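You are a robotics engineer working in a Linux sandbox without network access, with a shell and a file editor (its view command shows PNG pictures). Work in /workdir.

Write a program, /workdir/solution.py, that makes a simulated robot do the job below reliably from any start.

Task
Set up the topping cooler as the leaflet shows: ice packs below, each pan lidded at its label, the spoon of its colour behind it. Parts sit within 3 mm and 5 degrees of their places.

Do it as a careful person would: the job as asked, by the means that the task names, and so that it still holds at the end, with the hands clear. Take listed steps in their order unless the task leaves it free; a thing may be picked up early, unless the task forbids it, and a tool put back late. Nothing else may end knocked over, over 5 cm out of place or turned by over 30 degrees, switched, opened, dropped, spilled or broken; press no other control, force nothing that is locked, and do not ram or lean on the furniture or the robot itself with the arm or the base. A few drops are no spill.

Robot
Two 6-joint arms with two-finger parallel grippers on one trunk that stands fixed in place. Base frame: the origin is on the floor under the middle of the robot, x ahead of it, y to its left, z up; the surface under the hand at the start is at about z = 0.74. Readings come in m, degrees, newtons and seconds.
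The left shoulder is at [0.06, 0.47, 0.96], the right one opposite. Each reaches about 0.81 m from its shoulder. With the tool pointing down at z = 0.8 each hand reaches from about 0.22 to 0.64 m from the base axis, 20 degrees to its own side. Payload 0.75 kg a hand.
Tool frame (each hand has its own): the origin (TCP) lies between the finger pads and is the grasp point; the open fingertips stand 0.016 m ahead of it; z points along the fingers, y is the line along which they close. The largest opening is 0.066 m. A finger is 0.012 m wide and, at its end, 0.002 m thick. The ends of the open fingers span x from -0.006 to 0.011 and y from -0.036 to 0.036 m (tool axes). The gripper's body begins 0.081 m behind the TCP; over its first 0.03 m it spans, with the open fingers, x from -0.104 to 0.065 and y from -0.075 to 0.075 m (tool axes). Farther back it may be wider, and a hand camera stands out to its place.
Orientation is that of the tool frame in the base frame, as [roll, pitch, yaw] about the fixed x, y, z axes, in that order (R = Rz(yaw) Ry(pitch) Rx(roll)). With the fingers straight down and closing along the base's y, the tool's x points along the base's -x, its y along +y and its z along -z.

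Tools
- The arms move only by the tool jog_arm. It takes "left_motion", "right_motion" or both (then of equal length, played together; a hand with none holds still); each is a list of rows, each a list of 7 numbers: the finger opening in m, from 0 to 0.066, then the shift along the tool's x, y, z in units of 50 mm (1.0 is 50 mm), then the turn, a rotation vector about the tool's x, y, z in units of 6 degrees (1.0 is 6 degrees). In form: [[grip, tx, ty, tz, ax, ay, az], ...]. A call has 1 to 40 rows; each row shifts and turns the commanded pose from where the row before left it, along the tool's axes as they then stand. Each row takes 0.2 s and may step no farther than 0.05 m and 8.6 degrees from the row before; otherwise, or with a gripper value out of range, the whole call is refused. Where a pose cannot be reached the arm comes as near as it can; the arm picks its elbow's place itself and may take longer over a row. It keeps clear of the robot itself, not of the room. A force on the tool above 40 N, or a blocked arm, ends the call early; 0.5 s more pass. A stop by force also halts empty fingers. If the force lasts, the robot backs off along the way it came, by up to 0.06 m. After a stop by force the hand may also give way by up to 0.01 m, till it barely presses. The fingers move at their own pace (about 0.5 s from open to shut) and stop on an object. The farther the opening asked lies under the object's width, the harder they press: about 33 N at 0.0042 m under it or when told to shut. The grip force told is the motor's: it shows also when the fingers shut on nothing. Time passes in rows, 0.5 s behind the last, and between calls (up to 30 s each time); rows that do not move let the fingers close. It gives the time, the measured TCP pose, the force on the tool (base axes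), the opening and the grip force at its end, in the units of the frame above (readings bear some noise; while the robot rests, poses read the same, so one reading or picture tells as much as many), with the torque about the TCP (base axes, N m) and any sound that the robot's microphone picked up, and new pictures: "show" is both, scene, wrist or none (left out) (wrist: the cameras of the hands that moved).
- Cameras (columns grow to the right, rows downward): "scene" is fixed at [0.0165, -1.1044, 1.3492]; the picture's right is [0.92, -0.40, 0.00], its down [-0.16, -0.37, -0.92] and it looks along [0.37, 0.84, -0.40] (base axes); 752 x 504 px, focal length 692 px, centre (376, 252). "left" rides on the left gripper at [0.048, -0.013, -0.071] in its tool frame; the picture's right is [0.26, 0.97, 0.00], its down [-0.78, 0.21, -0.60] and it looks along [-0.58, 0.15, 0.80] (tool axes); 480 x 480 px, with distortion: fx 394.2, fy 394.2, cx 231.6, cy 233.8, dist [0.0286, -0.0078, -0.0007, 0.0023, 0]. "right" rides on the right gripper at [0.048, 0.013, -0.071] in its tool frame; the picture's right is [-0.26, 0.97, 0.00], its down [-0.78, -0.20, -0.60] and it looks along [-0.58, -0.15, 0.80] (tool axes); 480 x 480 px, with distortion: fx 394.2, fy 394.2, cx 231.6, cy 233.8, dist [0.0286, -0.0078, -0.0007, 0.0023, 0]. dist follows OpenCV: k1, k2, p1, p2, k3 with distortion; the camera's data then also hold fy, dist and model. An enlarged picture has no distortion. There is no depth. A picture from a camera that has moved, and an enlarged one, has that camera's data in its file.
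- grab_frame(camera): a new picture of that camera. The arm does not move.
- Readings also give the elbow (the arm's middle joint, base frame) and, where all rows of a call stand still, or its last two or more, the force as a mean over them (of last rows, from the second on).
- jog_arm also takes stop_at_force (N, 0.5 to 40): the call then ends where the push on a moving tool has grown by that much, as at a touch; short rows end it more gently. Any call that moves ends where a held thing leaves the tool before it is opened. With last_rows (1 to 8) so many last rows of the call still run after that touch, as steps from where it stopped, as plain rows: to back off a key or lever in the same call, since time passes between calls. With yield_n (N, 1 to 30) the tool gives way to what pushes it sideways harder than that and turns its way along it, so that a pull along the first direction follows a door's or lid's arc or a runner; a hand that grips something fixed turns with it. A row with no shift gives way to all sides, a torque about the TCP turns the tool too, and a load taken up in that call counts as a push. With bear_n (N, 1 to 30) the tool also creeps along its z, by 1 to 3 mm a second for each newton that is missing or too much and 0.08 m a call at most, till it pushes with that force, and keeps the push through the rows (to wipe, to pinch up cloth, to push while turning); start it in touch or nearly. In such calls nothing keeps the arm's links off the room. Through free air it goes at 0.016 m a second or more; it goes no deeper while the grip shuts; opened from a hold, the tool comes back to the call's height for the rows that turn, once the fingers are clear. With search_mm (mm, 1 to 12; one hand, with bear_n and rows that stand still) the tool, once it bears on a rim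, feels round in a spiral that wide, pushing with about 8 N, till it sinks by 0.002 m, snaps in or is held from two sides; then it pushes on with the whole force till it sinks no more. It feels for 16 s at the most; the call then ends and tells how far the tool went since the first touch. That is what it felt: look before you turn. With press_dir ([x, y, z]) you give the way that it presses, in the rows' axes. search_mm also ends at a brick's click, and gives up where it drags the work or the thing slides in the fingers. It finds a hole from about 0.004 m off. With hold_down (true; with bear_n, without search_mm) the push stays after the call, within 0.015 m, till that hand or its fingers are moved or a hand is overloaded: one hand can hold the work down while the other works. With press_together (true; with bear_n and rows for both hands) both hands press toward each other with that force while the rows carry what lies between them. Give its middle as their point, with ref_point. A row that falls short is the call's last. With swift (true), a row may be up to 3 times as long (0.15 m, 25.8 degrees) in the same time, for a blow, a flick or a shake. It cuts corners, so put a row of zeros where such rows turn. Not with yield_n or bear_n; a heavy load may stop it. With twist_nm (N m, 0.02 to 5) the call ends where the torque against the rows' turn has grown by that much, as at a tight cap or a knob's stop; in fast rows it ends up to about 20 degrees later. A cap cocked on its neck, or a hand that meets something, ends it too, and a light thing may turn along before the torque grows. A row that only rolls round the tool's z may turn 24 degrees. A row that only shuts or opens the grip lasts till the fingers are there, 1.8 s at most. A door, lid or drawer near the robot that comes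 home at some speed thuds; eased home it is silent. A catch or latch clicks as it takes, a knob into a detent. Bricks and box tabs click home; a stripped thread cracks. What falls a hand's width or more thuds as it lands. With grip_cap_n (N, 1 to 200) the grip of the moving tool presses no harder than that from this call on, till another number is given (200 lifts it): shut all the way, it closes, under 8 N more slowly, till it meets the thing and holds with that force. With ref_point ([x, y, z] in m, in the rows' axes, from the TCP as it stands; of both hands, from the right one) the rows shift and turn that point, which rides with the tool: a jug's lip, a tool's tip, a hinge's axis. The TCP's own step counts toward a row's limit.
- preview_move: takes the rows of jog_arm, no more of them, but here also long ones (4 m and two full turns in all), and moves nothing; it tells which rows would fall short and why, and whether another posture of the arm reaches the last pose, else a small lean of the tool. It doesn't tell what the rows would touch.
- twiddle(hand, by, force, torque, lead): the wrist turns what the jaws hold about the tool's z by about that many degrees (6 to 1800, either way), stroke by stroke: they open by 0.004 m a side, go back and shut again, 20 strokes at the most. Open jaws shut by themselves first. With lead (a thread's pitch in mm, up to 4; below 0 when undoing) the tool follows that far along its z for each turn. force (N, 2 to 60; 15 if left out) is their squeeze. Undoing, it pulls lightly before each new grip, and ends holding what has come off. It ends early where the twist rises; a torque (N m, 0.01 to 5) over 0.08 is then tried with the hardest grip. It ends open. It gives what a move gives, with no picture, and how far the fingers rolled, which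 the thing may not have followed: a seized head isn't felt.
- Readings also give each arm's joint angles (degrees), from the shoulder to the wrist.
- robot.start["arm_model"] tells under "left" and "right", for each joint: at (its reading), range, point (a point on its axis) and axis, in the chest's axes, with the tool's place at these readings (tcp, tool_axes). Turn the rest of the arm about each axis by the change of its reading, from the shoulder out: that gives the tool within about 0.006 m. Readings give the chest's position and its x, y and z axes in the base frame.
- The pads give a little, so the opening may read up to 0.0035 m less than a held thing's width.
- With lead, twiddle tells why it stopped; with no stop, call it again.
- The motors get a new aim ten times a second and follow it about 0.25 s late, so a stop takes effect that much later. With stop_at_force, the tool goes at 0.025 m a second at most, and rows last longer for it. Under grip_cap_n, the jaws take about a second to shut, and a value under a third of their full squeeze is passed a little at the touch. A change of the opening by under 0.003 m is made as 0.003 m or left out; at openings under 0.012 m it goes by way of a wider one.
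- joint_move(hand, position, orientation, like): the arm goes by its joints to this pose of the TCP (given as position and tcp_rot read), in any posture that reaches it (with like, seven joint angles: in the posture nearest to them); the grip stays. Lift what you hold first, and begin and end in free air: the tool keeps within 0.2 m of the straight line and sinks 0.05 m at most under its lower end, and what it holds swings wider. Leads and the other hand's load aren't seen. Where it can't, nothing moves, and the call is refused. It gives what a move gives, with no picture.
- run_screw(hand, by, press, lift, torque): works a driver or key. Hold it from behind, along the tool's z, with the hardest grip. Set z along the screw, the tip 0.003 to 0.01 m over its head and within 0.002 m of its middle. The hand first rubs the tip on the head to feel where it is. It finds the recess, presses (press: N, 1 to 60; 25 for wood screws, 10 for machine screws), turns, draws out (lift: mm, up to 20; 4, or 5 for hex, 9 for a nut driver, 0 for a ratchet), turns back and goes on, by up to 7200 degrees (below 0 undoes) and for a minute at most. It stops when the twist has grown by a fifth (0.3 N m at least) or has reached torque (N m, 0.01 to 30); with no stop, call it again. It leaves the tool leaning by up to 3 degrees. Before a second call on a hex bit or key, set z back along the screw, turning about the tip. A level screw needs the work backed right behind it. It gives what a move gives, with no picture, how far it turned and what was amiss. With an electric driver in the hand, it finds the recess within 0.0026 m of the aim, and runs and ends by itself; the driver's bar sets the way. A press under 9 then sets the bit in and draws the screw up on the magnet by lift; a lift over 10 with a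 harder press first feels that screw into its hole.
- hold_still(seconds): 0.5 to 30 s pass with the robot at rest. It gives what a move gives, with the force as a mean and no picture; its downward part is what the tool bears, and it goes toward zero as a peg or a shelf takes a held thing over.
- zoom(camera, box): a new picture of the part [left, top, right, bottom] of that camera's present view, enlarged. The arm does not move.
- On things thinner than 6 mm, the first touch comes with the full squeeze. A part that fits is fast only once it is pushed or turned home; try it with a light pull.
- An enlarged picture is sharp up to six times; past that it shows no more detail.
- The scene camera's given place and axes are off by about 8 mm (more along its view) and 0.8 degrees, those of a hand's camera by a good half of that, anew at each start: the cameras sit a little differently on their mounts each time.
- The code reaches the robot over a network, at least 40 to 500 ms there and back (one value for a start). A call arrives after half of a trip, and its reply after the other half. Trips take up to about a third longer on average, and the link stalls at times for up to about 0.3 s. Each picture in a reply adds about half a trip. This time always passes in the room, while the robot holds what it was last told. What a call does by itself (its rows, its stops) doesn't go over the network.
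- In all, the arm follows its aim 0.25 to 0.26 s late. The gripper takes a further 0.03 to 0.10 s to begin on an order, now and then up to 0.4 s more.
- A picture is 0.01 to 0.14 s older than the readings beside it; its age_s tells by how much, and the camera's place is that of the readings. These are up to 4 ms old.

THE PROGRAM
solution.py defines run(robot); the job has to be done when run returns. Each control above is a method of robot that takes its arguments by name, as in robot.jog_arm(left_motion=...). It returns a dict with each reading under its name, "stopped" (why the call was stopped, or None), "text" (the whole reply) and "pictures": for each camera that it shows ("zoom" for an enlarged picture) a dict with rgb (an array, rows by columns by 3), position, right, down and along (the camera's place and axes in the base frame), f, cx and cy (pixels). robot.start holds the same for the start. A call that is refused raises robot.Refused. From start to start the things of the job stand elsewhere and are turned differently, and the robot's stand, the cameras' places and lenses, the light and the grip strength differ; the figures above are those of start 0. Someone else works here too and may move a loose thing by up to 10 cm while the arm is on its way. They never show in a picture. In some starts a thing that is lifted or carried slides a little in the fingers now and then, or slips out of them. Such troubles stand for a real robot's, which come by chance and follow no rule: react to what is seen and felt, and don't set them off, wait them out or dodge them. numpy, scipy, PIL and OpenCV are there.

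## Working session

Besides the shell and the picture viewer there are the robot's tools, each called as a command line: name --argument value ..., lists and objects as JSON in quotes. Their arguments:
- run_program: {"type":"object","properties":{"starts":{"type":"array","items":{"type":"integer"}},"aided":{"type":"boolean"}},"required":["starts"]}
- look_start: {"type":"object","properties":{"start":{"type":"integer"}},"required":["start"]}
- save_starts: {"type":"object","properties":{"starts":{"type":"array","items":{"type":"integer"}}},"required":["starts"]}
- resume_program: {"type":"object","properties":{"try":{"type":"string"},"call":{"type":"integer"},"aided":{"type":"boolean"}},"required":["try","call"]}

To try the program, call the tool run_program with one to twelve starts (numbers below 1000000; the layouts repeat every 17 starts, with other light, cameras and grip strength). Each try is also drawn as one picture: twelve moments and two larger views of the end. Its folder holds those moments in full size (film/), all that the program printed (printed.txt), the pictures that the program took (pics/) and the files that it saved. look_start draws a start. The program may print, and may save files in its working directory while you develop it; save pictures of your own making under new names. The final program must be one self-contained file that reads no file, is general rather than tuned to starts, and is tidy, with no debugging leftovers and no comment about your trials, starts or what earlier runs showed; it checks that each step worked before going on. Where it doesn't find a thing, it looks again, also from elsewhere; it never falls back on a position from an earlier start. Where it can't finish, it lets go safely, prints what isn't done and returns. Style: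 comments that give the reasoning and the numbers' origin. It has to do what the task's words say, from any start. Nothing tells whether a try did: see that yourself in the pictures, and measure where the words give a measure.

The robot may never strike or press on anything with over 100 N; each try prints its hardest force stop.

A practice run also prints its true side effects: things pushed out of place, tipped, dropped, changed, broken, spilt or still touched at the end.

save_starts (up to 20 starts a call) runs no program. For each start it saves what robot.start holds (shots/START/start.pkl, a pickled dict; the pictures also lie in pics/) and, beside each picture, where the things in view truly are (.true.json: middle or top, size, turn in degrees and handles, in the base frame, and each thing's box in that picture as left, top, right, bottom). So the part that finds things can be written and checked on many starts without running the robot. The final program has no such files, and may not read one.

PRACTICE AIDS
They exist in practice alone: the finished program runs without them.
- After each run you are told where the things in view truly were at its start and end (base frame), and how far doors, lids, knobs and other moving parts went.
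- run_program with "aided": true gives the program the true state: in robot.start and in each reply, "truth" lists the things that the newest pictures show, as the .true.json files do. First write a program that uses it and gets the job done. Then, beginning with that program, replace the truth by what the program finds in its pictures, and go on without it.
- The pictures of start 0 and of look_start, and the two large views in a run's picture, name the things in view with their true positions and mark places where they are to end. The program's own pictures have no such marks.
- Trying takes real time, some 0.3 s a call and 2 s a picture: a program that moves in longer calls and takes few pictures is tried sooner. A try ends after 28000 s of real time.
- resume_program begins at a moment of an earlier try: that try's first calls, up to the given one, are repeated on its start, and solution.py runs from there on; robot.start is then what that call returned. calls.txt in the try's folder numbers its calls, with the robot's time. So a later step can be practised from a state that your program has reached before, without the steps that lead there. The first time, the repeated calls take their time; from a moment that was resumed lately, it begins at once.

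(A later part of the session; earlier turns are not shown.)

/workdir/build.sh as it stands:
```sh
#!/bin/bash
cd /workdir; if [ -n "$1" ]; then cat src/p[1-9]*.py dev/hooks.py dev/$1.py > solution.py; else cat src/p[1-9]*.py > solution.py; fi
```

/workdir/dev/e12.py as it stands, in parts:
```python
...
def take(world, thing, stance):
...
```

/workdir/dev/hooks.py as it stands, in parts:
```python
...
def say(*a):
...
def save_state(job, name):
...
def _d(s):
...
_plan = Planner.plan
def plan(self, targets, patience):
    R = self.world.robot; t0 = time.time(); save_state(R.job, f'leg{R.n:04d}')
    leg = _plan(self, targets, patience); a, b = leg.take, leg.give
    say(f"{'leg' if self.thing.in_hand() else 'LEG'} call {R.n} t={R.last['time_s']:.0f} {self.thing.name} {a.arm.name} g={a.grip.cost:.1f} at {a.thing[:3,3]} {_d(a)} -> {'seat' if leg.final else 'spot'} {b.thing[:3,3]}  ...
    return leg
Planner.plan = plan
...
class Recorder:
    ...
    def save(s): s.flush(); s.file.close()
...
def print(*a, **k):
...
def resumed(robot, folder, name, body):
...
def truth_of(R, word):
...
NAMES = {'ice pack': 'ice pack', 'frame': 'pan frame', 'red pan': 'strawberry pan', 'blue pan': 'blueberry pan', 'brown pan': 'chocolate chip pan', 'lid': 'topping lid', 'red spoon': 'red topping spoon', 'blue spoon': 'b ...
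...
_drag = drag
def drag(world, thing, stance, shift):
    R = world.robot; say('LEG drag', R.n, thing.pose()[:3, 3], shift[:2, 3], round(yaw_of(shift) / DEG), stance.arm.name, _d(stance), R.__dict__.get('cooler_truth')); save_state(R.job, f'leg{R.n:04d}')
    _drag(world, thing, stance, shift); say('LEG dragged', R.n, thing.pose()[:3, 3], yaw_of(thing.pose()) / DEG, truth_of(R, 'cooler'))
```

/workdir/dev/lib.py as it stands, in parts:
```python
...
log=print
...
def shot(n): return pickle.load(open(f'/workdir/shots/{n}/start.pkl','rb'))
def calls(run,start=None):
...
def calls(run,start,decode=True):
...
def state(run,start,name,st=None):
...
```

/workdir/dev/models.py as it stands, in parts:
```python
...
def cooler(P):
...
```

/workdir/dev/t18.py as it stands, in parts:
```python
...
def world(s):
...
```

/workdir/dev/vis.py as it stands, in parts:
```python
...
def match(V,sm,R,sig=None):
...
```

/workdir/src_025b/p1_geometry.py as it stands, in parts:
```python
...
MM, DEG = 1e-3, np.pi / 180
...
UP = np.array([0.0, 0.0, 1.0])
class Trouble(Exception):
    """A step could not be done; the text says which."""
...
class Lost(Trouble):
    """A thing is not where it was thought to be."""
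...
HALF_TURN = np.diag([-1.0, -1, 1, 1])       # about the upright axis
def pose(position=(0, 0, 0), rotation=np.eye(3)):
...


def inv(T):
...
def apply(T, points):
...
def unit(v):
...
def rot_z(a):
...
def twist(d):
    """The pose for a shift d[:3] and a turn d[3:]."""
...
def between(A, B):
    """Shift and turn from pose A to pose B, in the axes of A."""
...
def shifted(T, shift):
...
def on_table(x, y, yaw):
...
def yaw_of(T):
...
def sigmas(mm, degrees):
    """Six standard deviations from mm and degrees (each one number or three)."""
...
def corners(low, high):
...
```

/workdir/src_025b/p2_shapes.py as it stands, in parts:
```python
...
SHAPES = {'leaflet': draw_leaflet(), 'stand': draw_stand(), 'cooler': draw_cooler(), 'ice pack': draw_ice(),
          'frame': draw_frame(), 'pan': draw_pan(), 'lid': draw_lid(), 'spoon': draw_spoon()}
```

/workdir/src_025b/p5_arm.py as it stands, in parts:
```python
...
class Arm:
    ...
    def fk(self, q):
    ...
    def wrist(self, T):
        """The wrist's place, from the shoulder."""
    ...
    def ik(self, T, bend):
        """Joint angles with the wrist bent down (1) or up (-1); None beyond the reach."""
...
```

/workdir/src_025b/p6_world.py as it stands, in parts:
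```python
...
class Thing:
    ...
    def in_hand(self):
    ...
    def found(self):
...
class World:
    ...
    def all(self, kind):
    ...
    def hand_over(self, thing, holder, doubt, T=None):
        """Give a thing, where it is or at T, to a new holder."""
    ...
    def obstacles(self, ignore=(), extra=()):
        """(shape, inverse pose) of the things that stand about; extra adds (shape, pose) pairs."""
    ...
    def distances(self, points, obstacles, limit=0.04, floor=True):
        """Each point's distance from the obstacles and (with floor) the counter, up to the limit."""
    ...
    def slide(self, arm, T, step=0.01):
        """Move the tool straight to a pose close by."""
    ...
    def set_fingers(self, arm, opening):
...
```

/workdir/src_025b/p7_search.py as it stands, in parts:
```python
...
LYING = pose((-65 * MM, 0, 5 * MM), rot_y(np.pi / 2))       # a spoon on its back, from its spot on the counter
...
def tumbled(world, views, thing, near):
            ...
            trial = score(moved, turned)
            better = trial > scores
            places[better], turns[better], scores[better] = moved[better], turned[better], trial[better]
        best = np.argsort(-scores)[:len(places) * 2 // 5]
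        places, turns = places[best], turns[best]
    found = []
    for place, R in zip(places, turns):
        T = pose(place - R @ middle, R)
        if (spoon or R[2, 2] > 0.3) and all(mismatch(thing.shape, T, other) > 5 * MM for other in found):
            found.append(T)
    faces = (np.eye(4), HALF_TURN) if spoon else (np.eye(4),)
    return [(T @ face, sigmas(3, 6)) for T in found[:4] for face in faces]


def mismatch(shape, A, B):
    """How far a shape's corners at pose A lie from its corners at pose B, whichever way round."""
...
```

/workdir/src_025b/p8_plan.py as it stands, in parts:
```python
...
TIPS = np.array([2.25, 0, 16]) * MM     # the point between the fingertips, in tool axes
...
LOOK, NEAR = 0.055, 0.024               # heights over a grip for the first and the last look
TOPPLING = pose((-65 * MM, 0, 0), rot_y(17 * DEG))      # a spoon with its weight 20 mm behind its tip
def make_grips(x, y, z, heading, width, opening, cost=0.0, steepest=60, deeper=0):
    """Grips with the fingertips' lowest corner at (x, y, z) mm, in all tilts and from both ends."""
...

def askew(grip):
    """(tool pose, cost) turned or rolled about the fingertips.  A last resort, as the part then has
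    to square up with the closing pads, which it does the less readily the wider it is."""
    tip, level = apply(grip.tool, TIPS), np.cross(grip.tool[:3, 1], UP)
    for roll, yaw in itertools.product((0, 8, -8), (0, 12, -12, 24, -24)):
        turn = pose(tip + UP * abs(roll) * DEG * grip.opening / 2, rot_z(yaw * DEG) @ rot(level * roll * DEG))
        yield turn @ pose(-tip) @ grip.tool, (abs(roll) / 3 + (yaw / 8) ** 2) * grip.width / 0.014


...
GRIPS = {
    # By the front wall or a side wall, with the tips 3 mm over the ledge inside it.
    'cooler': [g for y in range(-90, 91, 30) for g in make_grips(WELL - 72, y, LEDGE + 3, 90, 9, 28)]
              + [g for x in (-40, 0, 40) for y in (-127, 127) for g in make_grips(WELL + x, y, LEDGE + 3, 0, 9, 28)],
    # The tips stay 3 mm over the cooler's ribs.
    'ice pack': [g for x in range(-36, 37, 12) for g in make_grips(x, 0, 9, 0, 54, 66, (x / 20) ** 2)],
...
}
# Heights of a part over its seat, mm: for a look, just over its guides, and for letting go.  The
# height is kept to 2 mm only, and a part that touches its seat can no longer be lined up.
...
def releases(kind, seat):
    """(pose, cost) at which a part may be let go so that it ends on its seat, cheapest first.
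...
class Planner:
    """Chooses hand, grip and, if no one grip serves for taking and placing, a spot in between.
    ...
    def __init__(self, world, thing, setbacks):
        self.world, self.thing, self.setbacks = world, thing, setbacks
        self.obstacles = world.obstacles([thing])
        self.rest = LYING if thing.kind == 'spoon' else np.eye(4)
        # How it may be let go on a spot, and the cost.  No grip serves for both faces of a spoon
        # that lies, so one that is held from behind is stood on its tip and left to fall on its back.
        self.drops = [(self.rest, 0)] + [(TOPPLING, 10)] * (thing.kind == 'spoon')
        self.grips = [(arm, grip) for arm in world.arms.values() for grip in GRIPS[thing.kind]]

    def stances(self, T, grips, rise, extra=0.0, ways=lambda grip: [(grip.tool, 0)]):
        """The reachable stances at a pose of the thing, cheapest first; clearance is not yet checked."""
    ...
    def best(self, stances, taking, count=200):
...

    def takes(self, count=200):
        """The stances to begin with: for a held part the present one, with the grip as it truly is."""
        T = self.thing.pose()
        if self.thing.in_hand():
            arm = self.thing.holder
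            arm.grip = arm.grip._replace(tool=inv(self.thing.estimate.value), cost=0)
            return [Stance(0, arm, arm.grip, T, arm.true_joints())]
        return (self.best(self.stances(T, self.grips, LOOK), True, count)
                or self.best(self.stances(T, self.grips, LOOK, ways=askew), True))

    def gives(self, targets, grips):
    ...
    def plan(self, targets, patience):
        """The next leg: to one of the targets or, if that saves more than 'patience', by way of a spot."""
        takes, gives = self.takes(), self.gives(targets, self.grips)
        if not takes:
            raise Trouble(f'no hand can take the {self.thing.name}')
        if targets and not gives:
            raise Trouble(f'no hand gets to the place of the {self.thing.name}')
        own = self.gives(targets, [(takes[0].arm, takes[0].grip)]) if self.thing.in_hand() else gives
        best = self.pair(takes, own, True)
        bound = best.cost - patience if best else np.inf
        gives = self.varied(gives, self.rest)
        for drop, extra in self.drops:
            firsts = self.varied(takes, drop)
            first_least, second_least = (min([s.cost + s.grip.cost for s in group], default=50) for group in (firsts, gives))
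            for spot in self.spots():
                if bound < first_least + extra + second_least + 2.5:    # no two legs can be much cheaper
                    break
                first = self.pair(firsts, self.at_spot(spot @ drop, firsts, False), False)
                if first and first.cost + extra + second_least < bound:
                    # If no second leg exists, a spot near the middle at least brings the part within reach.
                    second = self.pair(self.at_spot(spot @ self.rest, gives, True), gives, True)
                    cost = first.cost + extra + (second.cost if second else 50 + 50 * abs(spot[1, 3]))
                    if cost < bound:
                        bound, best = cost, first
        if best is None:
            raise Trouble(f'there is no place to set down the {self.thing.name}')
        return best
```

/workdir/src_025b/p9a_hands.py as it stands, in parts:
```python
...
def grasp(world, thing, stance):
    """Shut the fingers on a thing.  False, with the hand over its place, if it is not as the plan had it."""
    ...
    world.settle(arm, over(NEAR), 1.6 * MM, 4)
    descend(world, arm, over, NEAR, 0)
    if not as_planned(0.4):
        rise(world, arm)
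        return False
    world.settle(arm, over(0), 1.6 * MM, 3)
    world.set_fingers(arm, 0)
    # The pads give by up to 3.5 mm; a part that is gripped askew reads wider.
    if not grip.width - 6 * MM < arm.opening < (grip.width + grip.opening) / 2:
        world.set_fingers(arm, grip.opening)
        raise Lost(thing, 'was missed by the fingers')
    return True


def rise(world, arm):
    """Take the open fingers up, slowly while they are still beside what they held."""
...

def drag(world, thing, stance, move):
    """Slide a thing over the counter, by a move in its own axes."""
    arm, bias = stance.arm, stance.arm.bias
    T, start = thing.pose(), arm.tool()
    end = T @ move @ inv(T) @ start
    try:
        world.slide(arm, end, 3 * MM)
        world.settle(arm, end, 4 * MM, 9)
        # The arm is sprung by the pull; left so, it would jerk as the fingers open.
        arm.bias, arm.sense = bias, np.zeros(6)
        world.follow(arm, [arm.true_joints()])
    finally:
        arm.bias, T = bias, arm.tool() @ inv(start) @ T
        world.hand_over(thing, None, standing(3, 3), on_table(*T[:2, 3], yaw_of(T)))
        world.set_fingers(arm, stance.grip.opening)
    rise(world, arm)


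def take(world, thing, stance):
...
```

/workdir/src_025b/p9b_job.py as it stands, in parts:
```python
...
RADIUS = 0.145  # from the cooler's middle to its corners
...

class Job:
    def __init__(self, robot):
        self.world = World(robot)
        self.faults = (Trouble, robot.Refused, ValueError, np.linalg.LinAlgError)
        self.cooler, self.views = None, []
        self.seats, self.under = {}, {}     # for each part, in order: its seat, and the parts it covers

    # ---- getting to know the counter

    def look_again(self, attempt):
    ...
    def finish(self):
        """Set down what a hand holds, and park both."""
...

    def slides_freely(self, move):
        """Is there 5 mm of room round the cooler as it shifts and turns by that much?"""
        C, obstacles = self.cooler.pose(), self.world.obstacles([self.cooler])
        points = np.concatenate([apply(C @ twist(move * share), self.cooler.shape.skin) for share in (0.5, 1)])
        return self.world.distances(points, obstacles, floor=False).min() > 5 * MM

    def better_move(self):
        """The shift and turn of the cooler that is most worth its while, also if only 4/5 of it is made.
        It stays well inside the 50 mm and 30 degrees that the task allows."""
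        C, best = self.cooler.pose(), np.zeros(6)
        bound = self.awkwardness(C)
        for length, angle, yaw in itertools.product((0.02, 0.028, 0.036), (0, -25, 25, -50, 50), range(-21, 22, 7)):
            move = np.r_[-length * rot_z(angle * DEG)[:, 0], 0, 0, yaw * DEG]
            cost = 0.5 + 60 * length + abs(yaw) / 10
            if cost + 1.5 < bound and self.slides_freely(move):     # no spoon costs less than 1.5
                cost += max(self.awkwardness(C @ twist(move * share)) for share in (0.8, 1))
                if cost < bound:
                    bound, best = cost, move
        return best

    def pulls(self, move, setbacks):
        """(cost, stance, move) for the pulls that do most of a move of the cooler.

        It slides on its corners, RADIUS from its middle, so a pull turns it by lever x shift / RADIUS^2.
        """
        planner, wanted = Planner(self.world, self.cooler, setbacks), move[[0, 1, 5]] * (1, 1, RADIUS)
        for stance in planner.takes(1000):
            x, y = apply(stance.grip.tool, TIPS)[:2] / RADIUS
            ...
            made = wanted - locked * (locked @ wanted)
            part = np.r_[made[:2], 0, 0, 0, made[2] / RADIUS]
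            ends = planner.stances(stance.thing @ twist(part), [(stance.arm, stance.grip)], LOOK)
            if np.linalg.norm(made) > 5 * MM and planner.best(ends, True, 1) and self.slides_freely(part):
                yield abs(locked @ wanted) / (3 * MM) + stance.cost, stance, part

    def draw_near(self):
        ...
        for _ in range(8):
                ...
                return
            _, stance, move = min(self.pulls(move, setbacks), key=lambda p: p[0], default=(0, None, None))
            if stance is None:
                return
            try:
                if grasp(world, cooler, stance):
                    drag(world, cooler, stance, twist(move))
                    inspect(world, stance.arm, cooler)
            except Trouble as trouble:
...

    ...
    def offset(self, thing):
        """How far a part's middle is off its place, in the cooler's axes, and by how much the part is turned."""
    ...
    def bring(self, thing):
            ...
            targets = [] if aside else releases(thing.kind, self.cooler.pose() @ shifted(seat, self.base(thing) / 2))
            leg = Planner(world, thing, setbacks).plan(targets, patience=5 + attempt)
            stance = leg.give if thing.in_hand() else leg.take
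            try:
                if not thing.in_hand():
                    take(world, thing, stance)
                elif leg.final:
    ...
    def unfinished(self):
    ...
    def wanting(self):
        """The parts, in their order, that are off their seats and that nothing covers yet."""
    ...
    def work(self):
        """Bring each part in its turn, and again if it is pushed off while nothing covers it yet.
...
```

```bash
cd /workdir/dev && cat > mc.py <<'E'
"""cases: parts moved by someone, or dropped along their way"""
from lib import *
import re
def legs(run, s):
    for line in open(f'/workdir/runs/{run:03d}_start{s}/log.txt'):
        m = re.match(r'LEG call (\d+) t=\d+ (.*?) (left|right) g=\S+ at \[(.*?)\].*-> \w+ \[(.*?)\]', line)
        if m: yield int(m[1]), m[2], np.array(m[4].split(), float), np.array(m[5].split(), float)
RUNS = [(25,3),(25,7),(25,11),(25,13),(26,12),(26,5),(26,14),(26,15),(26,16),(26,4),(27,17),(27,18),(27,23),(27,25)]
def load(run, s, n, name, at):
    J = state(run, s, f'leg{n:04d}')
    for t in J.world.things: t.shape = SHAPES[t.kind]
    return J, min((t for t in J.world.things if t.name == name), key=lambda t: np.linalg.norm(t.pose()[:3, 3] - at))
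def free(W, t, T, gap):
    p = apply(T, t.shape.skin)
    return p[:, 0].min() > 0.21 and np.abs(p[:, 1]).max() < 0.62 and W.distances(p, W.obstacles([t]), floor=False).min() > gap
def make(per=3):
    rng = np.random.default_rng(1); out = []
    for run, s in RUNS:
        for n, name, at, to in legs(run, s):
            J, t = load(run, s, n, name, at); W = J.world
            if t.holder is J.cooler: continue
            T0 = t.pose()
            for mode in ('moved', 'dropped'):
                if mode == 'moved' and t.holder: continue
                got = 0
                for _ in range(60):
                    if mode == 'moved':
                        a = rng.uniform(0, 2 * np.pi); T = shifted(T0, rot_z(a)[:, 0] * rng.uniform(0.04, 0.1))
                    else:
                        p = at + (to - at) * rng.uniform(0, 1) + rng.normal(size=3) * 0.04
                        if t.kind == 'spoon': T = on_table(p[0], p[1], rng.uniform(-np.pi, np.pi)) @ LYING @ (HALF_TURN if rng.random() < .5 else np.eye(4))
                        else: T = on_table(p[0], p[1], yaw_of(T0) + rng.normal() * 0.5)
                    if free(W, t, T, 0.008 if mode == 'moved' else 0.001):
                        out.append((run, s, n, name, at, mode, T)); got += 1
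                        if got == per: break
    return out
def setup(case):
    run, s, n, name, at, mode, T = case
    J, t = load(run, s, n, name, at); J.world.hand_over(t, None, sigmas(1, 1), T); return J, t
if __name__ == '__main__':
    cs = make(); pickle.dump(cs, open('cases.pkl', 'wb')); print(len(cs))
E
cat > mc1.py <<'E'
from mc import *
from collections import Counter
cs = pickle.load(open('cases.pkl', 'rb')); tot, bad, dear, fails = Counter(), Counter(), Counter(), []
for k, c in enumerate(cs):
    if len(sys.argv) > 1 and not c[3].endswith(sys.argv[1]): continue
    J, t = setup(c); tk = Planner(J.world, t, []).takes(1); key = (t.kind, c[5]); tot[key] += 1
    if not tk: bad[key] += 1; fails.append(k)
    elif tk[0].cost > 5: dear[key] += 1
for key in sorted(tot): print(key, tot[key], 'none', bad[key], 'dear', dear[key])
pickle.dump(fails, open('fails.pkl', 'wb'))
E
time python3 mc.py && time python3 mc1.py
```

```text
1389
('frame', 'dropped') 69 none 0 dear 0
('frame', 'moved') 69 none 8 dear 3
('ice pack', 'dropped') 93 none 0 dear 2
('ice pack', 'moved') 93 none 0 dear 3
('lid', 'dropped') 216 none 0 dear 1
('lid', 'moved') 216 none 3 dear 2
('pan', 'dropped') 231 none 1 dear 2
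('pan', 'moved') 231 none 0 dear 2
('spoon', 'dropped') 141 none 54 dear 3
('spoon', 'moved') 30 none 6 dear 0
real	0m3.197s
user	0m3.041s
sys	0m0.154s

real	2m26.117s
user	2m25.417s
sys	0m0.204s
```

```bash
cd /workdir/dev && python3 - <<'E'
import cv2,numpy as np,glob
fs=sorted(glob.glob('/workdir/runs/027_start19/ov/03[4-6]*.jpg'))
print([f[-8:-4] for f in fs])
ims=[cv2.resize(cv2.imread(f),(400,400)) for f in fs[-6:]]
while len(ims)<6: ims.append(ims[0]*0)
cv2.imwrite('m0.png',np.vstack([np.hstack(ims[:3]),np.hstack(ims[3:])]))
E
```

```text
['0343', '0345', '0347', '0349', '0351', '0355', '0357', '0359', '0361', '0363', '0365']
```

View /workdir/dev/m0.png

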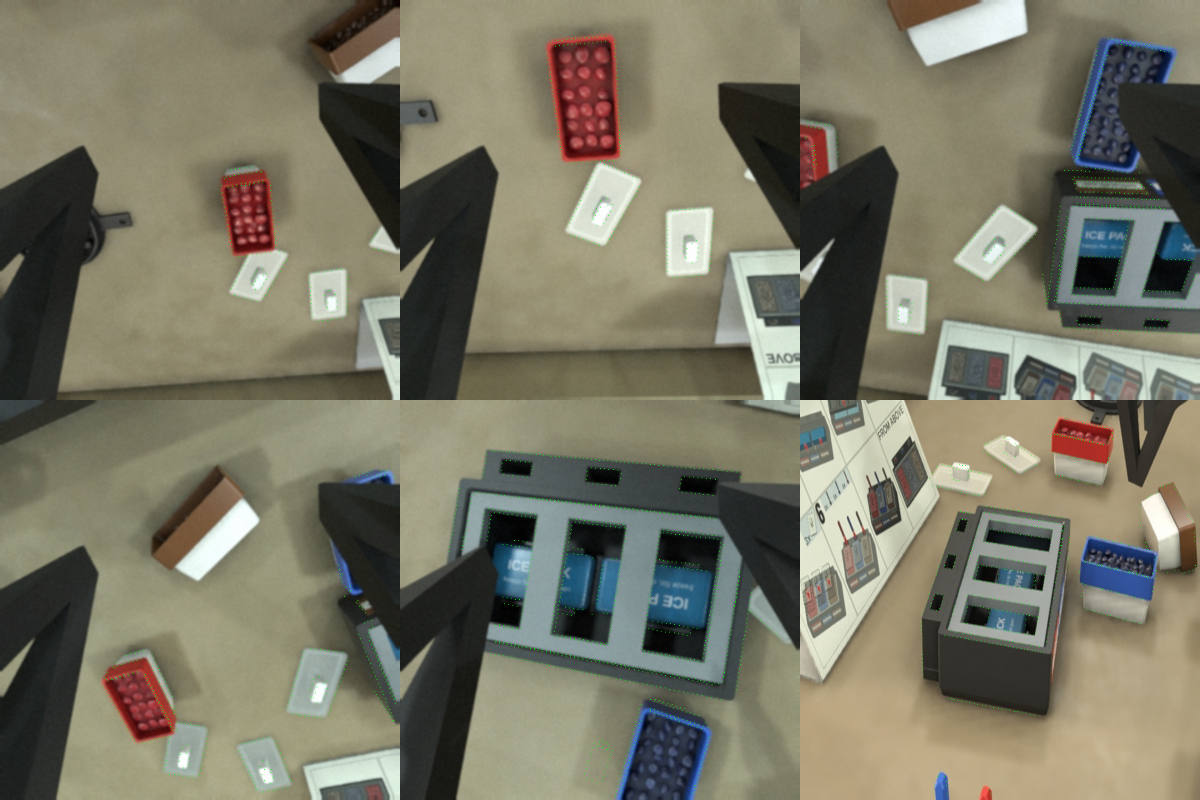

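```bash
cd /workdir/dev && cat > mc2.py <<'E'
from mc import *
cs = pickle.load(open('cases.pkl', 'rb')); fails = pickle.load(open('fails.pkl', 'rb'))
ims = []
for k in fails:
    c = cs[k]
    if len(sys.argv) > 1 and not any(c[3].endswith(a) for a in sys.argv[1:]): continue
    J, t = setup(c); W = J.world; P = Planner(W, t, []); T = t.pose()
    n = len(P.stances(T, P.grips, LOOK)), len(P.stances(T, P.grips, LOOK, ways=askew))
    im = np.full((300, 390, 3), 200, np.uint8)
    px = lambda p: np.c_[(0.65 - p[:, 1]) * 300, (1.0 - p[:, 0]) * 300].astype(np.int32)
    for o in W.things:
        for b in o.shape.boxes: cv2.fillConvexPoly(im, cv2.convexHull(px(apply(o.pose(), corners(*b)).reshape(8, 3))), (255, 0, 0) if o is t else (60, 60, 160) if o.kind == 'spoon' else (110, 110, 110))
    for a in W.arms.values(): cv2.circle(im, tuple(px(a.shoulder[None])[0]), 5, (0, 0, 0), -1)
    cv2.putText(im, f'{k} {c[0]}/{c[1]} {t.kind} {c[5][0]} {n} {apply(T, t.shape.middle)[:2].round(2)}', (3, 262), 0, 0.45, (0, 0, 0), 1); im[-1] = im[:, -1] = 0; ims.append(im[10:270])
print(len(ims)); save(ims[:16], 'm0.png', 4)
E
python3 mc2.py frame lid pan
```

```text
12
```

View /workdir/dev/m0.png

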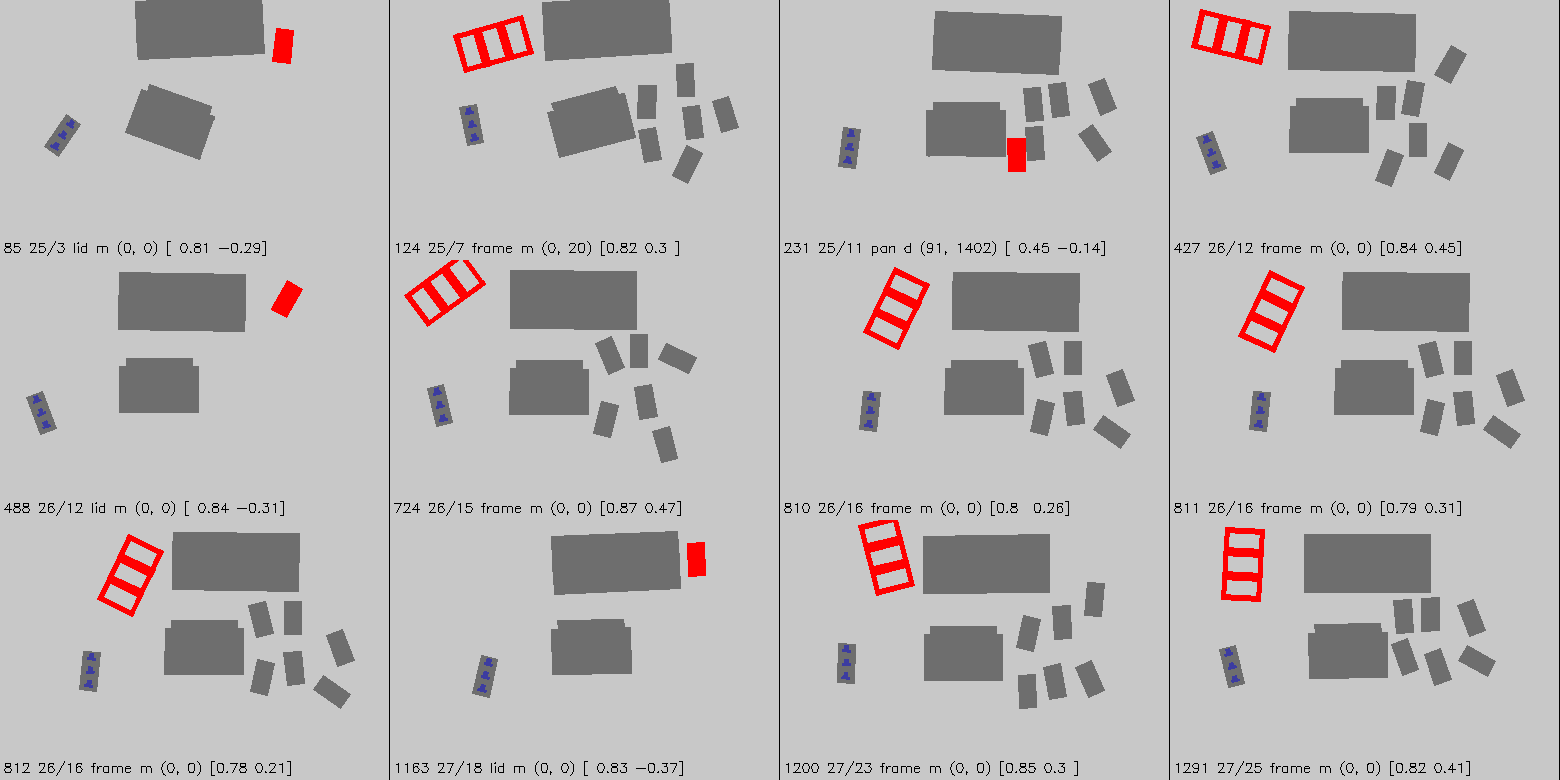

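```bash
cd /workdir && python3 - <<'E'
import re
def sub(f, a, b):
    s = open(f).read(); assert s.count(a) == 1, (f, a, s.count(a)); open(f, 'w').write(s.replace(a, b))
f = 'src/p8_plan.py'
sub(f, """# Heights of a part over its seat""", """# For a spoon that lies, on either face: anywhere across its handle, with the tips 2 mm over the counter.
LYING_GRIPS = [g._replace(tool=face @ inv(LYING) @ g.tool) for face in (np.eye(4), HALF_TURN) for x in (-5, 20, 50)
               for g in make_grips(x, 0, 2, 0, 12.8, 28, 4, 50)]
# Too far from the middle to lift a part by, but good for dragging it.
END_GRIPS = {
    'ice pack': [g for x in (-45, 45) for g in make_grips(x, 0, 6, 0, 54, 66)],
    'frame': [g for x in (-95, -70, 70, 95) for y in (-58.2, 58.2) for g in make_grips(x, y, 3.5, 0, 13.6, 28)]
             + [g for x in (-112.2, 112.2) for y in (-42, 42) for g in make_grips(x, y, 3.5, 90, 15.6, 30)]
             + [g for x in (-39.5, 39.5) for y in (-42, 42) for g in make_grips(x, y, 3.5, 90, 28.2, 42)],
    'pan': [g for x in (-44, -28, 28, 44) for g in make_grips(x, 0, 42, 0, 58, 66)],
    'lid': [g for x in (-44, 44) for g in make_grips(x, 0, 2.5, 0, 58, 66)],
    'spoon': make_grips(0, 0, 20, 0, 26, 40, steepest=140),     # by the bowl
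}
# Heights of a part over its seat""")
sub(f, """        # that lies, so one that is held from behind is stood on its tip and left to fall on its back.
        self.drops = [(self.rest, 0)] + [(TOPPLING, 10)] * (thing.kind == 'spoon')
        self.grips = [(arm, grip) for arm in world.arms.values() for grip in GRIPS[thing.kind]]
""", """        # that lies, so one that is held from behind is stood on its tip and left to fall on its back,
        # or else laid face down where it can be taken better.
        self.drops = [(self.rest, 0)] + [(TOPPLING, 10), (LYING @ HALF_TURN, 25)] * (thing.kind == 'spoon')
        self.grips = self.either_hand(GRIPS[thing.kind])

    def either_hand(self, grips):
        return list(itertools.product(self.world.arms.values(), grips))
""")
sub(f, """    def takes(self, count=200):""", """    def holds(self, grips, count=200):
        \"\"\"The stances with these grips on the thing where it is; askew only if none is square.\"\"\"
        T = self.thing.pose()
        return (self.best(self.stances(T, grips, LOOK), True, count)
                or self.best(self.stances(T, grips, LOOK, ways=askew), True, count))

    def takes(self, count=200):""")
sub(f, """        return (self.best(self.stances(T, self.grips, LOOK), True, count)
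                or self.best(self.stances(T, self.grips, LOOK, ways=askew), True))
""", """        lying = self.thing.kind == 'spoon' and T[2, 2] < 0.7
        return self.holds(self.grips + self.either_hand(LYING_GRIPS * int(lying)), count)

    def slides_freely(self, end):
        \"\"\"Is there 5 mm of room round the thing, or as much as it has now, on its way to that pose?\"\"\"
        T = self.thing.pose()
        gaps = [self.world.distances(apply(T @ twist(between(T, end) * share), self.thing.shape.skin),
                                     self.obstacles, floor=False).min() for share in (0, 1 / 3, 2 / 3, 1)]
        return min(gaps) > min(5 * MM, gaps[0] - MM)

    def keeps_hold(self, stance, end):
        \"\"\"Can the hand go along with the thing to that pose, and rise there?\"\"\"
        tool = inv(stance.thing) @ stance.arm.fk(stance.joints)
        ends = self.stances(end, [(stance.arm, stance.grip)], LOOK, ways=lambda _: [(tool, 0)])
        return any(self.world.line(stance.arm, stance.joints, s.joints) for s in self.best(ends, True))

    def fetches(self):
        \"\"\"(cost, stance, pose at the end) for dragging a part to where it can be taken.\"\"\"
        stances = self.holds(self.either_hand(END_GRIPS[self.thing.kind]), 6)
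        for length, angle in itertools.product((0.05, 0.09), range(0, 360, 30)):
            end = shifted(self.thing.pose(), length * rot_z(angle * DEG)[:, 0])
            stance = next((s for s in stances if self.keeps_hold(s, end)), None)
            if stance and end[0, 3] > 0.28 and self.slides_freely(end):
                # If it cannot be taken there either, the nearer to the shoulder the better.
                then = [s.cost for s in self.best(self.stances(end, self.grips, LOOK), True, 1)]
                far = 50 * np.linalg.norm(end[:3, 3] - stance.arm.shoulder)
                yield stance.cost + 20 * length + min(then, default=far), stance, end

    def rightings(self):
        \"\"\"The same for a pan on its side.  Pushed by its upper rim with the fingers shut, it rolls
        over the edge of its bottom: the rim rises by 16 mm, and is past the balance after 50.\"\"\"
        T = self.thing.pose()
        outward, rim = unit(T[:3, 2] * (1, 1, 0)), apply(T, np.array([0, 29 * np.sign(T[2, 1]), 60]) * MM)
        tip, end = (rim / MM + 14 * outward - 8 * UP), shifted(T, (10 * UP - 78 * outward) * MM)
        grips = [g._replace(tool=inv(T) @ g.tool) for heading in range(0, 180, 30)
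                 for g in make_grips(*tip, heading, 0, 0, steepest=40)]
        return [(s.cost, s, end) for s in self.holds(self.either_hand(grips), 20) if self.keeps_hold(s, end)]
""")
sub(f, """        if not takes:
            raise Trouble(f'no hand can take the {self.thing.name}')
""", """        if not takes:
            return None
""")
sub(f, '''by way of a spot."""
        takes, gives''', '''by way of a spot.
        None if no hand can take the part as it lies."""
        takes, gives''')
f = 'src/p9b_job.py'
sub(f, '''    def slides_freely(self, move):
        """Is there 5 mm of room round the cooler as it shifts and turns by that much?"""
        C, obstacles = self.cooler.pose(), self.world.obstacles([self.cooler])
        points = np.concatenate([apply(C @ twist(move * share), self.cooler.shape.skin) for share in (0.5, 1)])
        return self.world.distances(points, obstacles, floor=False).min() > 5 * MM

''', '')
sub(f, """        C, best = self.cooler.pose(), np.zeros(6)
""", """        C, best, planner = self.cooler.pose(), np.zeros(6), Planner(self.world, self.cooler, [])
""")
sub(f, """            if cost + 1.5 < bound and self.slides_freely(move):     # no spoon""", """            if cost + 1.5 < bound and planner.slides_freely(C @ twist(move)):       # no spoon""")
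sub(f, '''"""(cost, stance, move) for the pulls''', '''"""(cost, stance, pose at the end) for the pulls''')
sub(f, """            part = np.r_[made[:2], 0, 0, 0, made[2] / RADIUS]
            ends = planner.stances(stance.thing @ twist(part), [(stance.arm, stance.grip)], LOOK)
            if np.linalg.norm(made) > 5 * MM and planner.best(ends, True, 1) and self.slides_freely(part):
                yield abs(locked @ wanted) / (3 * MM) + stance.cost, stance, part
""", """            end = stance.thing @ twist(np.r_[made[:2], 0, 0, 0, made[2] / RADIUS])
            if np.linalg.norm(made) > 5 * MM and planner.keeps_hold(stance, end) and planner.slides_freely(end):
                yield abs(locked @ wanted) / (3 * MM) + stance.cost, stance, end
""")
sub(f, """            _, stance, move = min(self.pulls(move, setbacks), key=lambda p: p[0], default=(0, None, None))
            if stance is None:
                return
            try:
                if grasp(world, cooler, stance):
                    drag(world, cooler, stance, twist(move))
                    inspect""", """            stance, end = cheapest(self.pulls(move, setbacks))
            if stance is None:
                return
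            try:
                if drag(world, cooler, stance, end):
                    inspect""")
sub(f, """class Job:
""", '''def cheapest(drags):
    """Stance and end of the cheapest of some (cost, stance, end); None for both if there is none."""
    return min(drags, key=lambda d: d[0], default=(0, None, None))[1:]


class Job:
''')
sub(f, """            leg = Planner(world, thing, setbacks).plan(targets, patience=5 + attempt)
            stance = leg.give if thing.in_hand() else leg.take
            try:
                if not thing.in_hand():
""", """            planner = Planner(world, thing, setbacks)
            leg = planner.plan(targets, patience=5 + attempt)
            if leg:
                stance = leg.give if thing.in_hand() else leg.take
            else:
                tipped = thing.kind == 'pan' and thing.pose()[2, 2] < 0.5
                stance, end = cheapest(planner.rightings() if tipped else planner.fetches())
                if stance is None:
                    raise Trouble(f'no hand can take the {thing.name}')
            try:
                if not leg:
                    if drag(world, thing, stance, end):
                        raise Lost(thing, 'has been shifted')
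                elif not thing.in_hand():
""")
f = 'src/p9a_hands.py'
sub(f, '''def drag(world, thing, stance, move):
    """Slide a thing over the counter, by a move in its own axes."""
    arm, bias = stance.arm, stance.arm.bias
    T, start = thing.pose(), arm.tool()
    end = T @ move @ inv(T) @ start
''', '''def drag(world, thing, stance, place):
    """Slide a thing over the counter to another place.  False if it is not as the plan had it."""
    if not grasp(world, thing, stance):
        return False
    arm, bias = stance.arm, stance.arm.bias
    T, start = thing.pose(), arm.tool()
    end = place @ inv(stance.thing) @ start
''')
sub(f, """        world.set_fingers(arm, stance.grip.opening)
    rise(world, arm)
""", """        world.set_fingers(arm, stance.grip.opening)
    rise(world, arm)
    return True
""")
sub(f, """    if not grip.width - 6 * MM < arm.opening < (grip.width + grip.opening) / 2:""", """    if grip.width and not grip.width - 6 * MM < arm.opening < (grip.width + grip.opening) / 2:""")
f = 'src/p7_search.py'
sub(f, """        if (spoon or R[2, 2] > 0.3) and all(mismatch(thing.shape, T, other) > 5 * MM for other in found):
            found.append(T)
    faces = (np.eye(4), HALF_TURN) if spoon else (np.eye(4),)
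    return [(T @ face, sigmas(3, 6)) for T in found[:4] for face in faces]
""", """        if all(mismatch(thing.shape, T, other) > 5 * MM for other in found):
            found.append(T)
    # The colour fits as well with the part turned over.  Only a spoon is looked for face down.
    over = HALF_TURN if spoon else pose(middle) @ np.diag([1.0, -1, -1, 1]) @ pose(-middle)
    guesses = [T @ face for T in found[:4] for face in (np.eye(4), over)]
    return [(T, sigmas(3, 6)) for T in guesses if spoon or T[2, 2] > -0.3]
""")
f = 'dev/hooks.py'
sub(f, "leg = _plan(self, targets, patience); a, b", "leg = _plan(self, targets, patience)\n    if leg is None: say('LEG none', R.n, self.thing.name); return None\n    a, b")
s = open(f).read(); i = s.index('def drag(world, thing, stance, shift)')
s = s[:i] + '''def drag(world, thing, stance, place):
    R = world.robot; say('LEG drag', R.n, thing.name, thing.pose()[:3, 3], place[:3, 3], round(yaw_of(place) / DEG), stance.arm.name, _d(stance), R.__dict__.get('cooler_truth')); save_state(R.job, f'leg{R.n:04d}')
    r = _drag(world, thing, stance, place); say('LEG dragged', r, R.n, thing.pose()[:3, 3], yaw_of(thing.pose()) / DEG, truth_of(R, NAMES.get(thing.name, 'cooler'))); return r
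'''
open(f, 'w').write(s)
E
cd dev && cat > mc3.py <<'E'
from mc import *
from collections import Counter
cs = pickle.load(open('cases.pkl', 'rb')); fails = pickle.load(open(sys.argv[1], 'rb')); res = Counter(); left = []
for k in fails:
    J, t = setup(cs[k]); P = Planner(J.world, t, []); t0 = time.time()
    how = 'take' if P.takes(1) else None
    if not how:
        s, end = cheapest(P.fetches()); how = s and 'drag'
        if s:
            J.world.hand_over(t, None, sigmas(1, 1), end); how += '+' if Planner(J.world, t, []).takes(1) else '?'
    res[t.kind, cs[k][5], how] += 1
    if not how: left.append(k)
for k in sorted(res, key=str): print(k, res[k])
pickle.dump(left, open('fails.pkl', 'wb'))
E
cp fails.pkl fails0.pkl; time python3 mc3.py fails0.pkl && python3 mc2.py
```

```text
('frame', 'moved', 'drag+') 8
('lid', 'moved', 'drag+') 1
('lid', 'moved', 'drag?') 1
('lid', 'moved', None) 1
('pan', 'dropped', 'drag+') 1
('spoon', 'dropped', 'take') 50
('spoon', 'dropped', None) 4
('spoon', 'moved', 'drag+') 1
('spoon', 'moved', 'take') 3
('spoon', 'moved', None) 2
7
real	0m45.044s
user	0m44.372s
sys	0m0.157s
```

View /workdir/dev/m0.png

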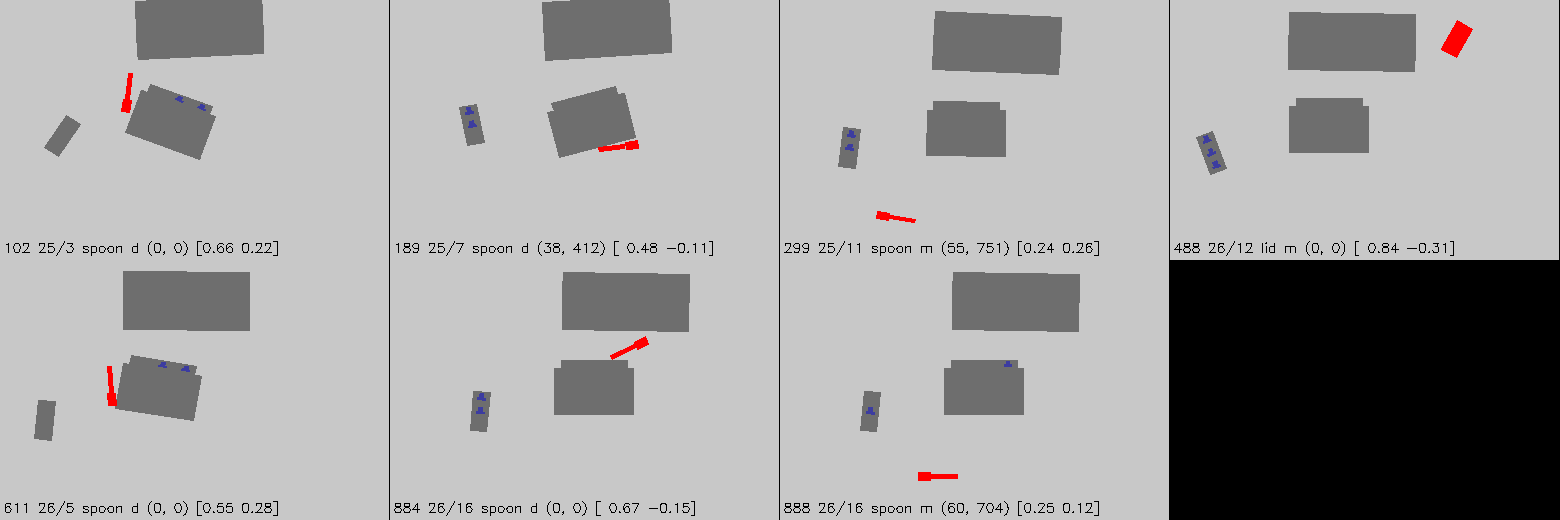

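```bash
cd /workdir && python3 - <<'E'
def sub(f, a, b):
    s = open(f).read(); assert s.count(a) == 1, (f, a, s.count(a)); open(f, 'w').write(s.replace(a, b))
f = 'src/p8_plan.py'
sub(f, """    'spoon': make_grips(0, 0, 20, 0, 26, 40, steepest=140),     # by the bowl
""", "    'spoon': [],\n")
E
cat > dev/e13.py <<'E'
# continue the job from a saved state, chosen by the resumed moment's time
CASES = [('027_start17', 784), ('027_start18', 1158), ('027_start19', 365), ('027_start23', 901), ('027_start26', 222)]
def body(R, job, W):
    job.draw_near = lambda: None
    Job.draw_near = lambda self: None; del job.draw_near
    job.faults = (Trouble, R.Refused, ValueError, np.linalg.LinAlgError)
    if LAST:
        keep = list(job.seats); first = job.wanting()[0]
        for t in keep[keep.index(first) + 1:]: job.seats.pop(t); job.under.pop(t, None)
    try: job.work()
    except job.faults as trouble: print(f'Giving up: {trouble}')
    job.finish(); print('unfinished', [t.name for t in job.unfinished()])
LAST = True
def run(robot):
    def time_at(folder, n):
        f = open(f'/workdir/runs/{folder}/calls.pkl', 'rb'); pickle.load(f)
        for _ in range(n): c = pickle.load(f)
        return c[2]['time_s']
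    folder, n = min(CASES, key=lambda c: abs(time_at(*c) - robot.start['time_s']))
    resumed(robot, folder, f'leg{n:04d}', body)
E
./build.sh e13; for s in 17 18 19 23 26; do ls runs/027_start$s/state | grep leg | tail -1; done; sed -n '365,367p' runs/027_start19/calls.txt | cut -c1-150; cd dev; python3 - <<'E'
from lib import *
for s,n,name in ((17,784,'brown spoon'),(18,1158,'brown spoon'),(19,365,'brown pan'),(23,901,'blue spoon'),(26,222,'frame')):
    J=state(27,s,f'leg{n:04d}');t=[t for t in J.world.things if t.name==name][0];P=Planner(J.world,t,[]);t0=time.time()
    leg=P.plan(releases(t.kind,J.cooler.pose()@J.seats[t]),5)
    if leg: print(s,leg.cost,leg.final,leg.take.arm.name,leg.take.joints/DEG,leg.give.thing[:3,3],leg.give.thing[2,:3],time.time()-t0)
    else:
        st,end=cheapest(P.rightings() if t.kind=='pan' else P.fetches());print(s,st and (st.cost,st.arm.name,st.joints/DEG,end[:3,3]-t.pose()[:3,3]),time.time()-t0)
E
```

```text
leg0784.pkl
leg1158.pkl
leg0365.pkl
leg0901.pkl
leg0222.pkl
365 781.5 s zoom
17 4.961018692021714 False left [-18.334  52.772  64.422  10.786  65.09   74.488] [0.3   0.265 0.745] [-1.  0.  0.] 3.6806788444519043
18 4.987958016792823 False left [-46.932  43.646  83.369   7.362  60.904  36.032] [0.35  0.265 0.745] [-1.  0.  0.] 2.884601593017578
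19 (np.float64(0.26867385466614274), 'right', array([ 53.443,  18.163, 119.206, -12.514,  47.33 , -57.68 ]), array([0.07 , 0.035, 0.01 ])) 1.3733868598937988
23 5.010291735610212 False left [ -13.845   57.09    55.878   -9.541   62.074 -117.848] [0.3   0.185 0.745] [1. 0. 0.] 4.054316520690918
26 None 1.7144067287445068
```

```bash
cd /workdir/dev; python3 - <<'E'
from lib import *
J=state(27,26,'leg0222');W=J.world;t=W.all('frame')[0];P=Planner(W,t,[]);T=t.pose();print(T[:3,3],yaw_of(T)/DEG)
g=P.either_hand(END_GRIPS['frame'])
for ways in (lambda grip: [(grip.tool, 0)],askew):
    S=P.stances(T,g,LOOK,ways=ways);print(len(S),len(P.best(S,True)))
    for s in S[:12]:
        pts,m=s.arm.body(s.joints,s.grip.opening);gap=W.distances(pts,P.obstacles,0.015)-m;own=W.distances(pts,[(t.shape,inv(T))])+1.5*MM-m
        tool=s.arm.fk(s.joints);print(round(s.cost,1),(s.joints/DEG).round(),apply(tool,TIPS),round(np.arccos(-tool[2,2])/DEG),round(gap.min()/MM,1),apply(inv(tool),pts[gap.argmin()])/MM,round(own.min()/MM,1))
L=W.arms['left'];print(L.offset.value/DEG)
for _,gr in g[:len(g)//2]:
    tool=T@gr.tool;d=np.linalg.norm(L.wrist(tool))
    if d<0.61:
        q=L.ik(tool,1);print(round(d,3),apply(tool,TIPS),round(np.arccos(-tool[2,2])/DEG),None if q is None else ((q-L.offset.value)/DEG).round())
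E
```

```text
[0.839 0.347 0.74 ] 84.91272932203414
0 0
0 0
[-1.189  0.094 -0.136  3.556  0.031 -0.677]
0.59 [0.787 0.239 0.748] 60 [-20.  76.  37.  59.  16. 110.]
0.606 [0.787 0.239 0.748] 50 [-20.  85.  14.  18.  35. 152.]
0.608 [0.787 0.239 0.748] 50 None
0.592 [0.787 0.239 0.748] 60 [-20.  76.  36.  56.  16. -66.]
0.57 [0.807 0.462 0.747] 60 [   2.   70.   51. -101.    5.  -79.]
0.586 [0.807 0.462 0.747] 50 [   2.   72.   41.  -18.   18. -162.]
0.609 [0.807 0.462 0.746] 40 None
0.588 [0.807 0.462 0.747] 50 [  2.  72.  39. -17.  20.  17.]
0.571 [0.807 0.462 0.747] 60 [  2.  70.  50. -93.   5.  92.]
0.574 [0.794 0.311 0.748] 60 [-13.  71.  49.  80.   8.  92.]
0.59 [0.794 0.311 0.748] 50 [-13.  73.  38.  16.  21. 156.]
0.592 [0.794 0.311 0.748] 50 [-13.  74.  35.  15.  22. -22.]
0.576 [0.794 0.311 0.748] 60 [-13.  71.  48.  74.   8. -82.]
0.567 [0.801 0.39  0.748] 60 [ -5.  69.  53. 144.   2.  33.]
0.583 [0.801 0.39  0.747] 50 [ -5.  70.  43.  -0.  17. 177.]
0.606 [0.801 0.39  0.747] 40 None
0.61 [0.801 0.39  0.747] 40 None
0.585 [0.801 0.39  0.747] 50 [-5. 71. 41. -1. 18. -3.]
0.568 [0.801 0.39  0.748] 60 [  -5.   69.   52.  125.    1. -129.]
```

```bash
cd /workdir/dev; python3 - <<'E'
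from lib import *
m=shot(0)['arm_model']['left'];print({k:(v if k!='joints' else [j['range'] for j in v]) for k,v in m.items()} if isinstance(m,dict) else m)
E
```

```text
{'at': [-34.44, 4.01, 0.0, 103.49, -0.08, 74.16, -34.25], 'range': [[-175.0, 175.0], [-104.0, 70.0], [0.0, 0.0], [2.0, 178.0], [-175.0, 175.0], [-105.0, 126.0], [-175.0, 175.0]], 'point': [[0.06, 0.47, -0.0481], [0.06, 0.47, 0.0], [0.06, 0.47, 0.0], [0.1263, 0.5155, 0.2951], [0.2836, 0.6233, 0.235], [0.3623, 0.6773, 0.2049], [0.3597, 0.6757, 0.1002]], 'axis': [[0.0, 0.0, -1.0], [-0.5656, 0.8247, 0.0], [0.0, 0.0, 0.0], [-0.5656, 0.8247, 0.0], [-0.7865, -0.5394, 0.3007], [-0.5652, 0.8249, 0.0013], [0.0247, 0.0153, 0.9996]], 'slides': [False, False, False, False, False, False, False], 'tcp': [0.3574, 0.6742, 0.0052], 'tool_axes': [[-0.9997, -0.0036, 0.024], [-0.004, 0.9999, -0.0152], [-0.0239, -0.0153, -0.9996]]}
```

```bash
cd /workdir && python3 - <<'E'
def sub(f, a, b):
    s = open(f).read(); assert s.count(a) == 1, (f, a, s.count(a)); open(f, 'w').write(s.replace(a, b))
f = 'src/p8_plan.py'
sub(f, '''def askew(grip):''', '''def make_touches(points, cost=0.0):
    """The shut fingertips at these points (mm), coming from all sides."""
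    return [g for point in points for heading in range(0, 180, 30) for g in make_grips(*point, heading, 0, 0, cost, 50)]


def askew(grip):''')
sub(f, """             + [g for x in (-39.5, 39.5) for y in (-42, 42) for g in make_grips(x, y, 3.5, 90, 28.2, 42)],""",
"""             + make_touches(itertools.product((-112, -40, 40, 112), (-57, 57), (12,))),""")
sub(f, """        grips = [g._replace(tool=inv(T) @ g.tool) for heading in range(0, 180, 30)
                 for g in make_grips(*tip, heading, 0, 0, steepest=40)]
""", """        grips = [g._replace(tool=inv(T) @ g.tool) for g in make_touches([tip])]
""")
sub(f, "14 * outward - 8 * UP", "14 * outward - 3 * UP")
f = 'src/p9a_hands.py'
sub(f, """    end = place @ inv(stance.thing) @ start
    try:
""", """    end = place @ inv(stance.thing) @ start
    try:
        if not stance.grip.width:       # shut fingers bear down; 6 mm make a few newtons
            end = shifted(end, UP * -6 * MM)
            world.slide(arm, shifted(start, UP * -6 * MM))
""")
E
./build.sh e13; cd dev; python3 - <<'E'
from lib import *
for s,n,name in ((19,365,'brown pan'),(26,222,'frame')):
    J=state(27,s,f'leg{n:04d}');t=[t for t in J.world.things if t.name==name][0];P=Planner(J.world,t,[]);t0=time.time()
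    st,end=cheapest(P.rightings() if t.kind=='pan' else P.fetches());print(s,st and (st.cost,st.arm.name,st.joints/DEG,apply(st.grip.tool,TIPS),end[:3,3]-t.pose()[:3,3]),time.time()-t0)
E
```

```text
19 (np.float64(0.26867385466614246), 'right', array([ 53.963,  14.701, 123.688, -15.093,  41.545, -84.718]), array([-0.   ,  0.024,  0.073]), array([0.07 , 0.035, 0.01 ])) 0.12386083602905273
26 (np.float64(4.159591163829777), 'left', array([-14.433,  67.464,  46.826,  23.962,  17.457, -29.189]), array([-0.04 ,  0.057,  0.016]), array([-0.025, -0.043,  0.   ])) 0.09753656387329102
```

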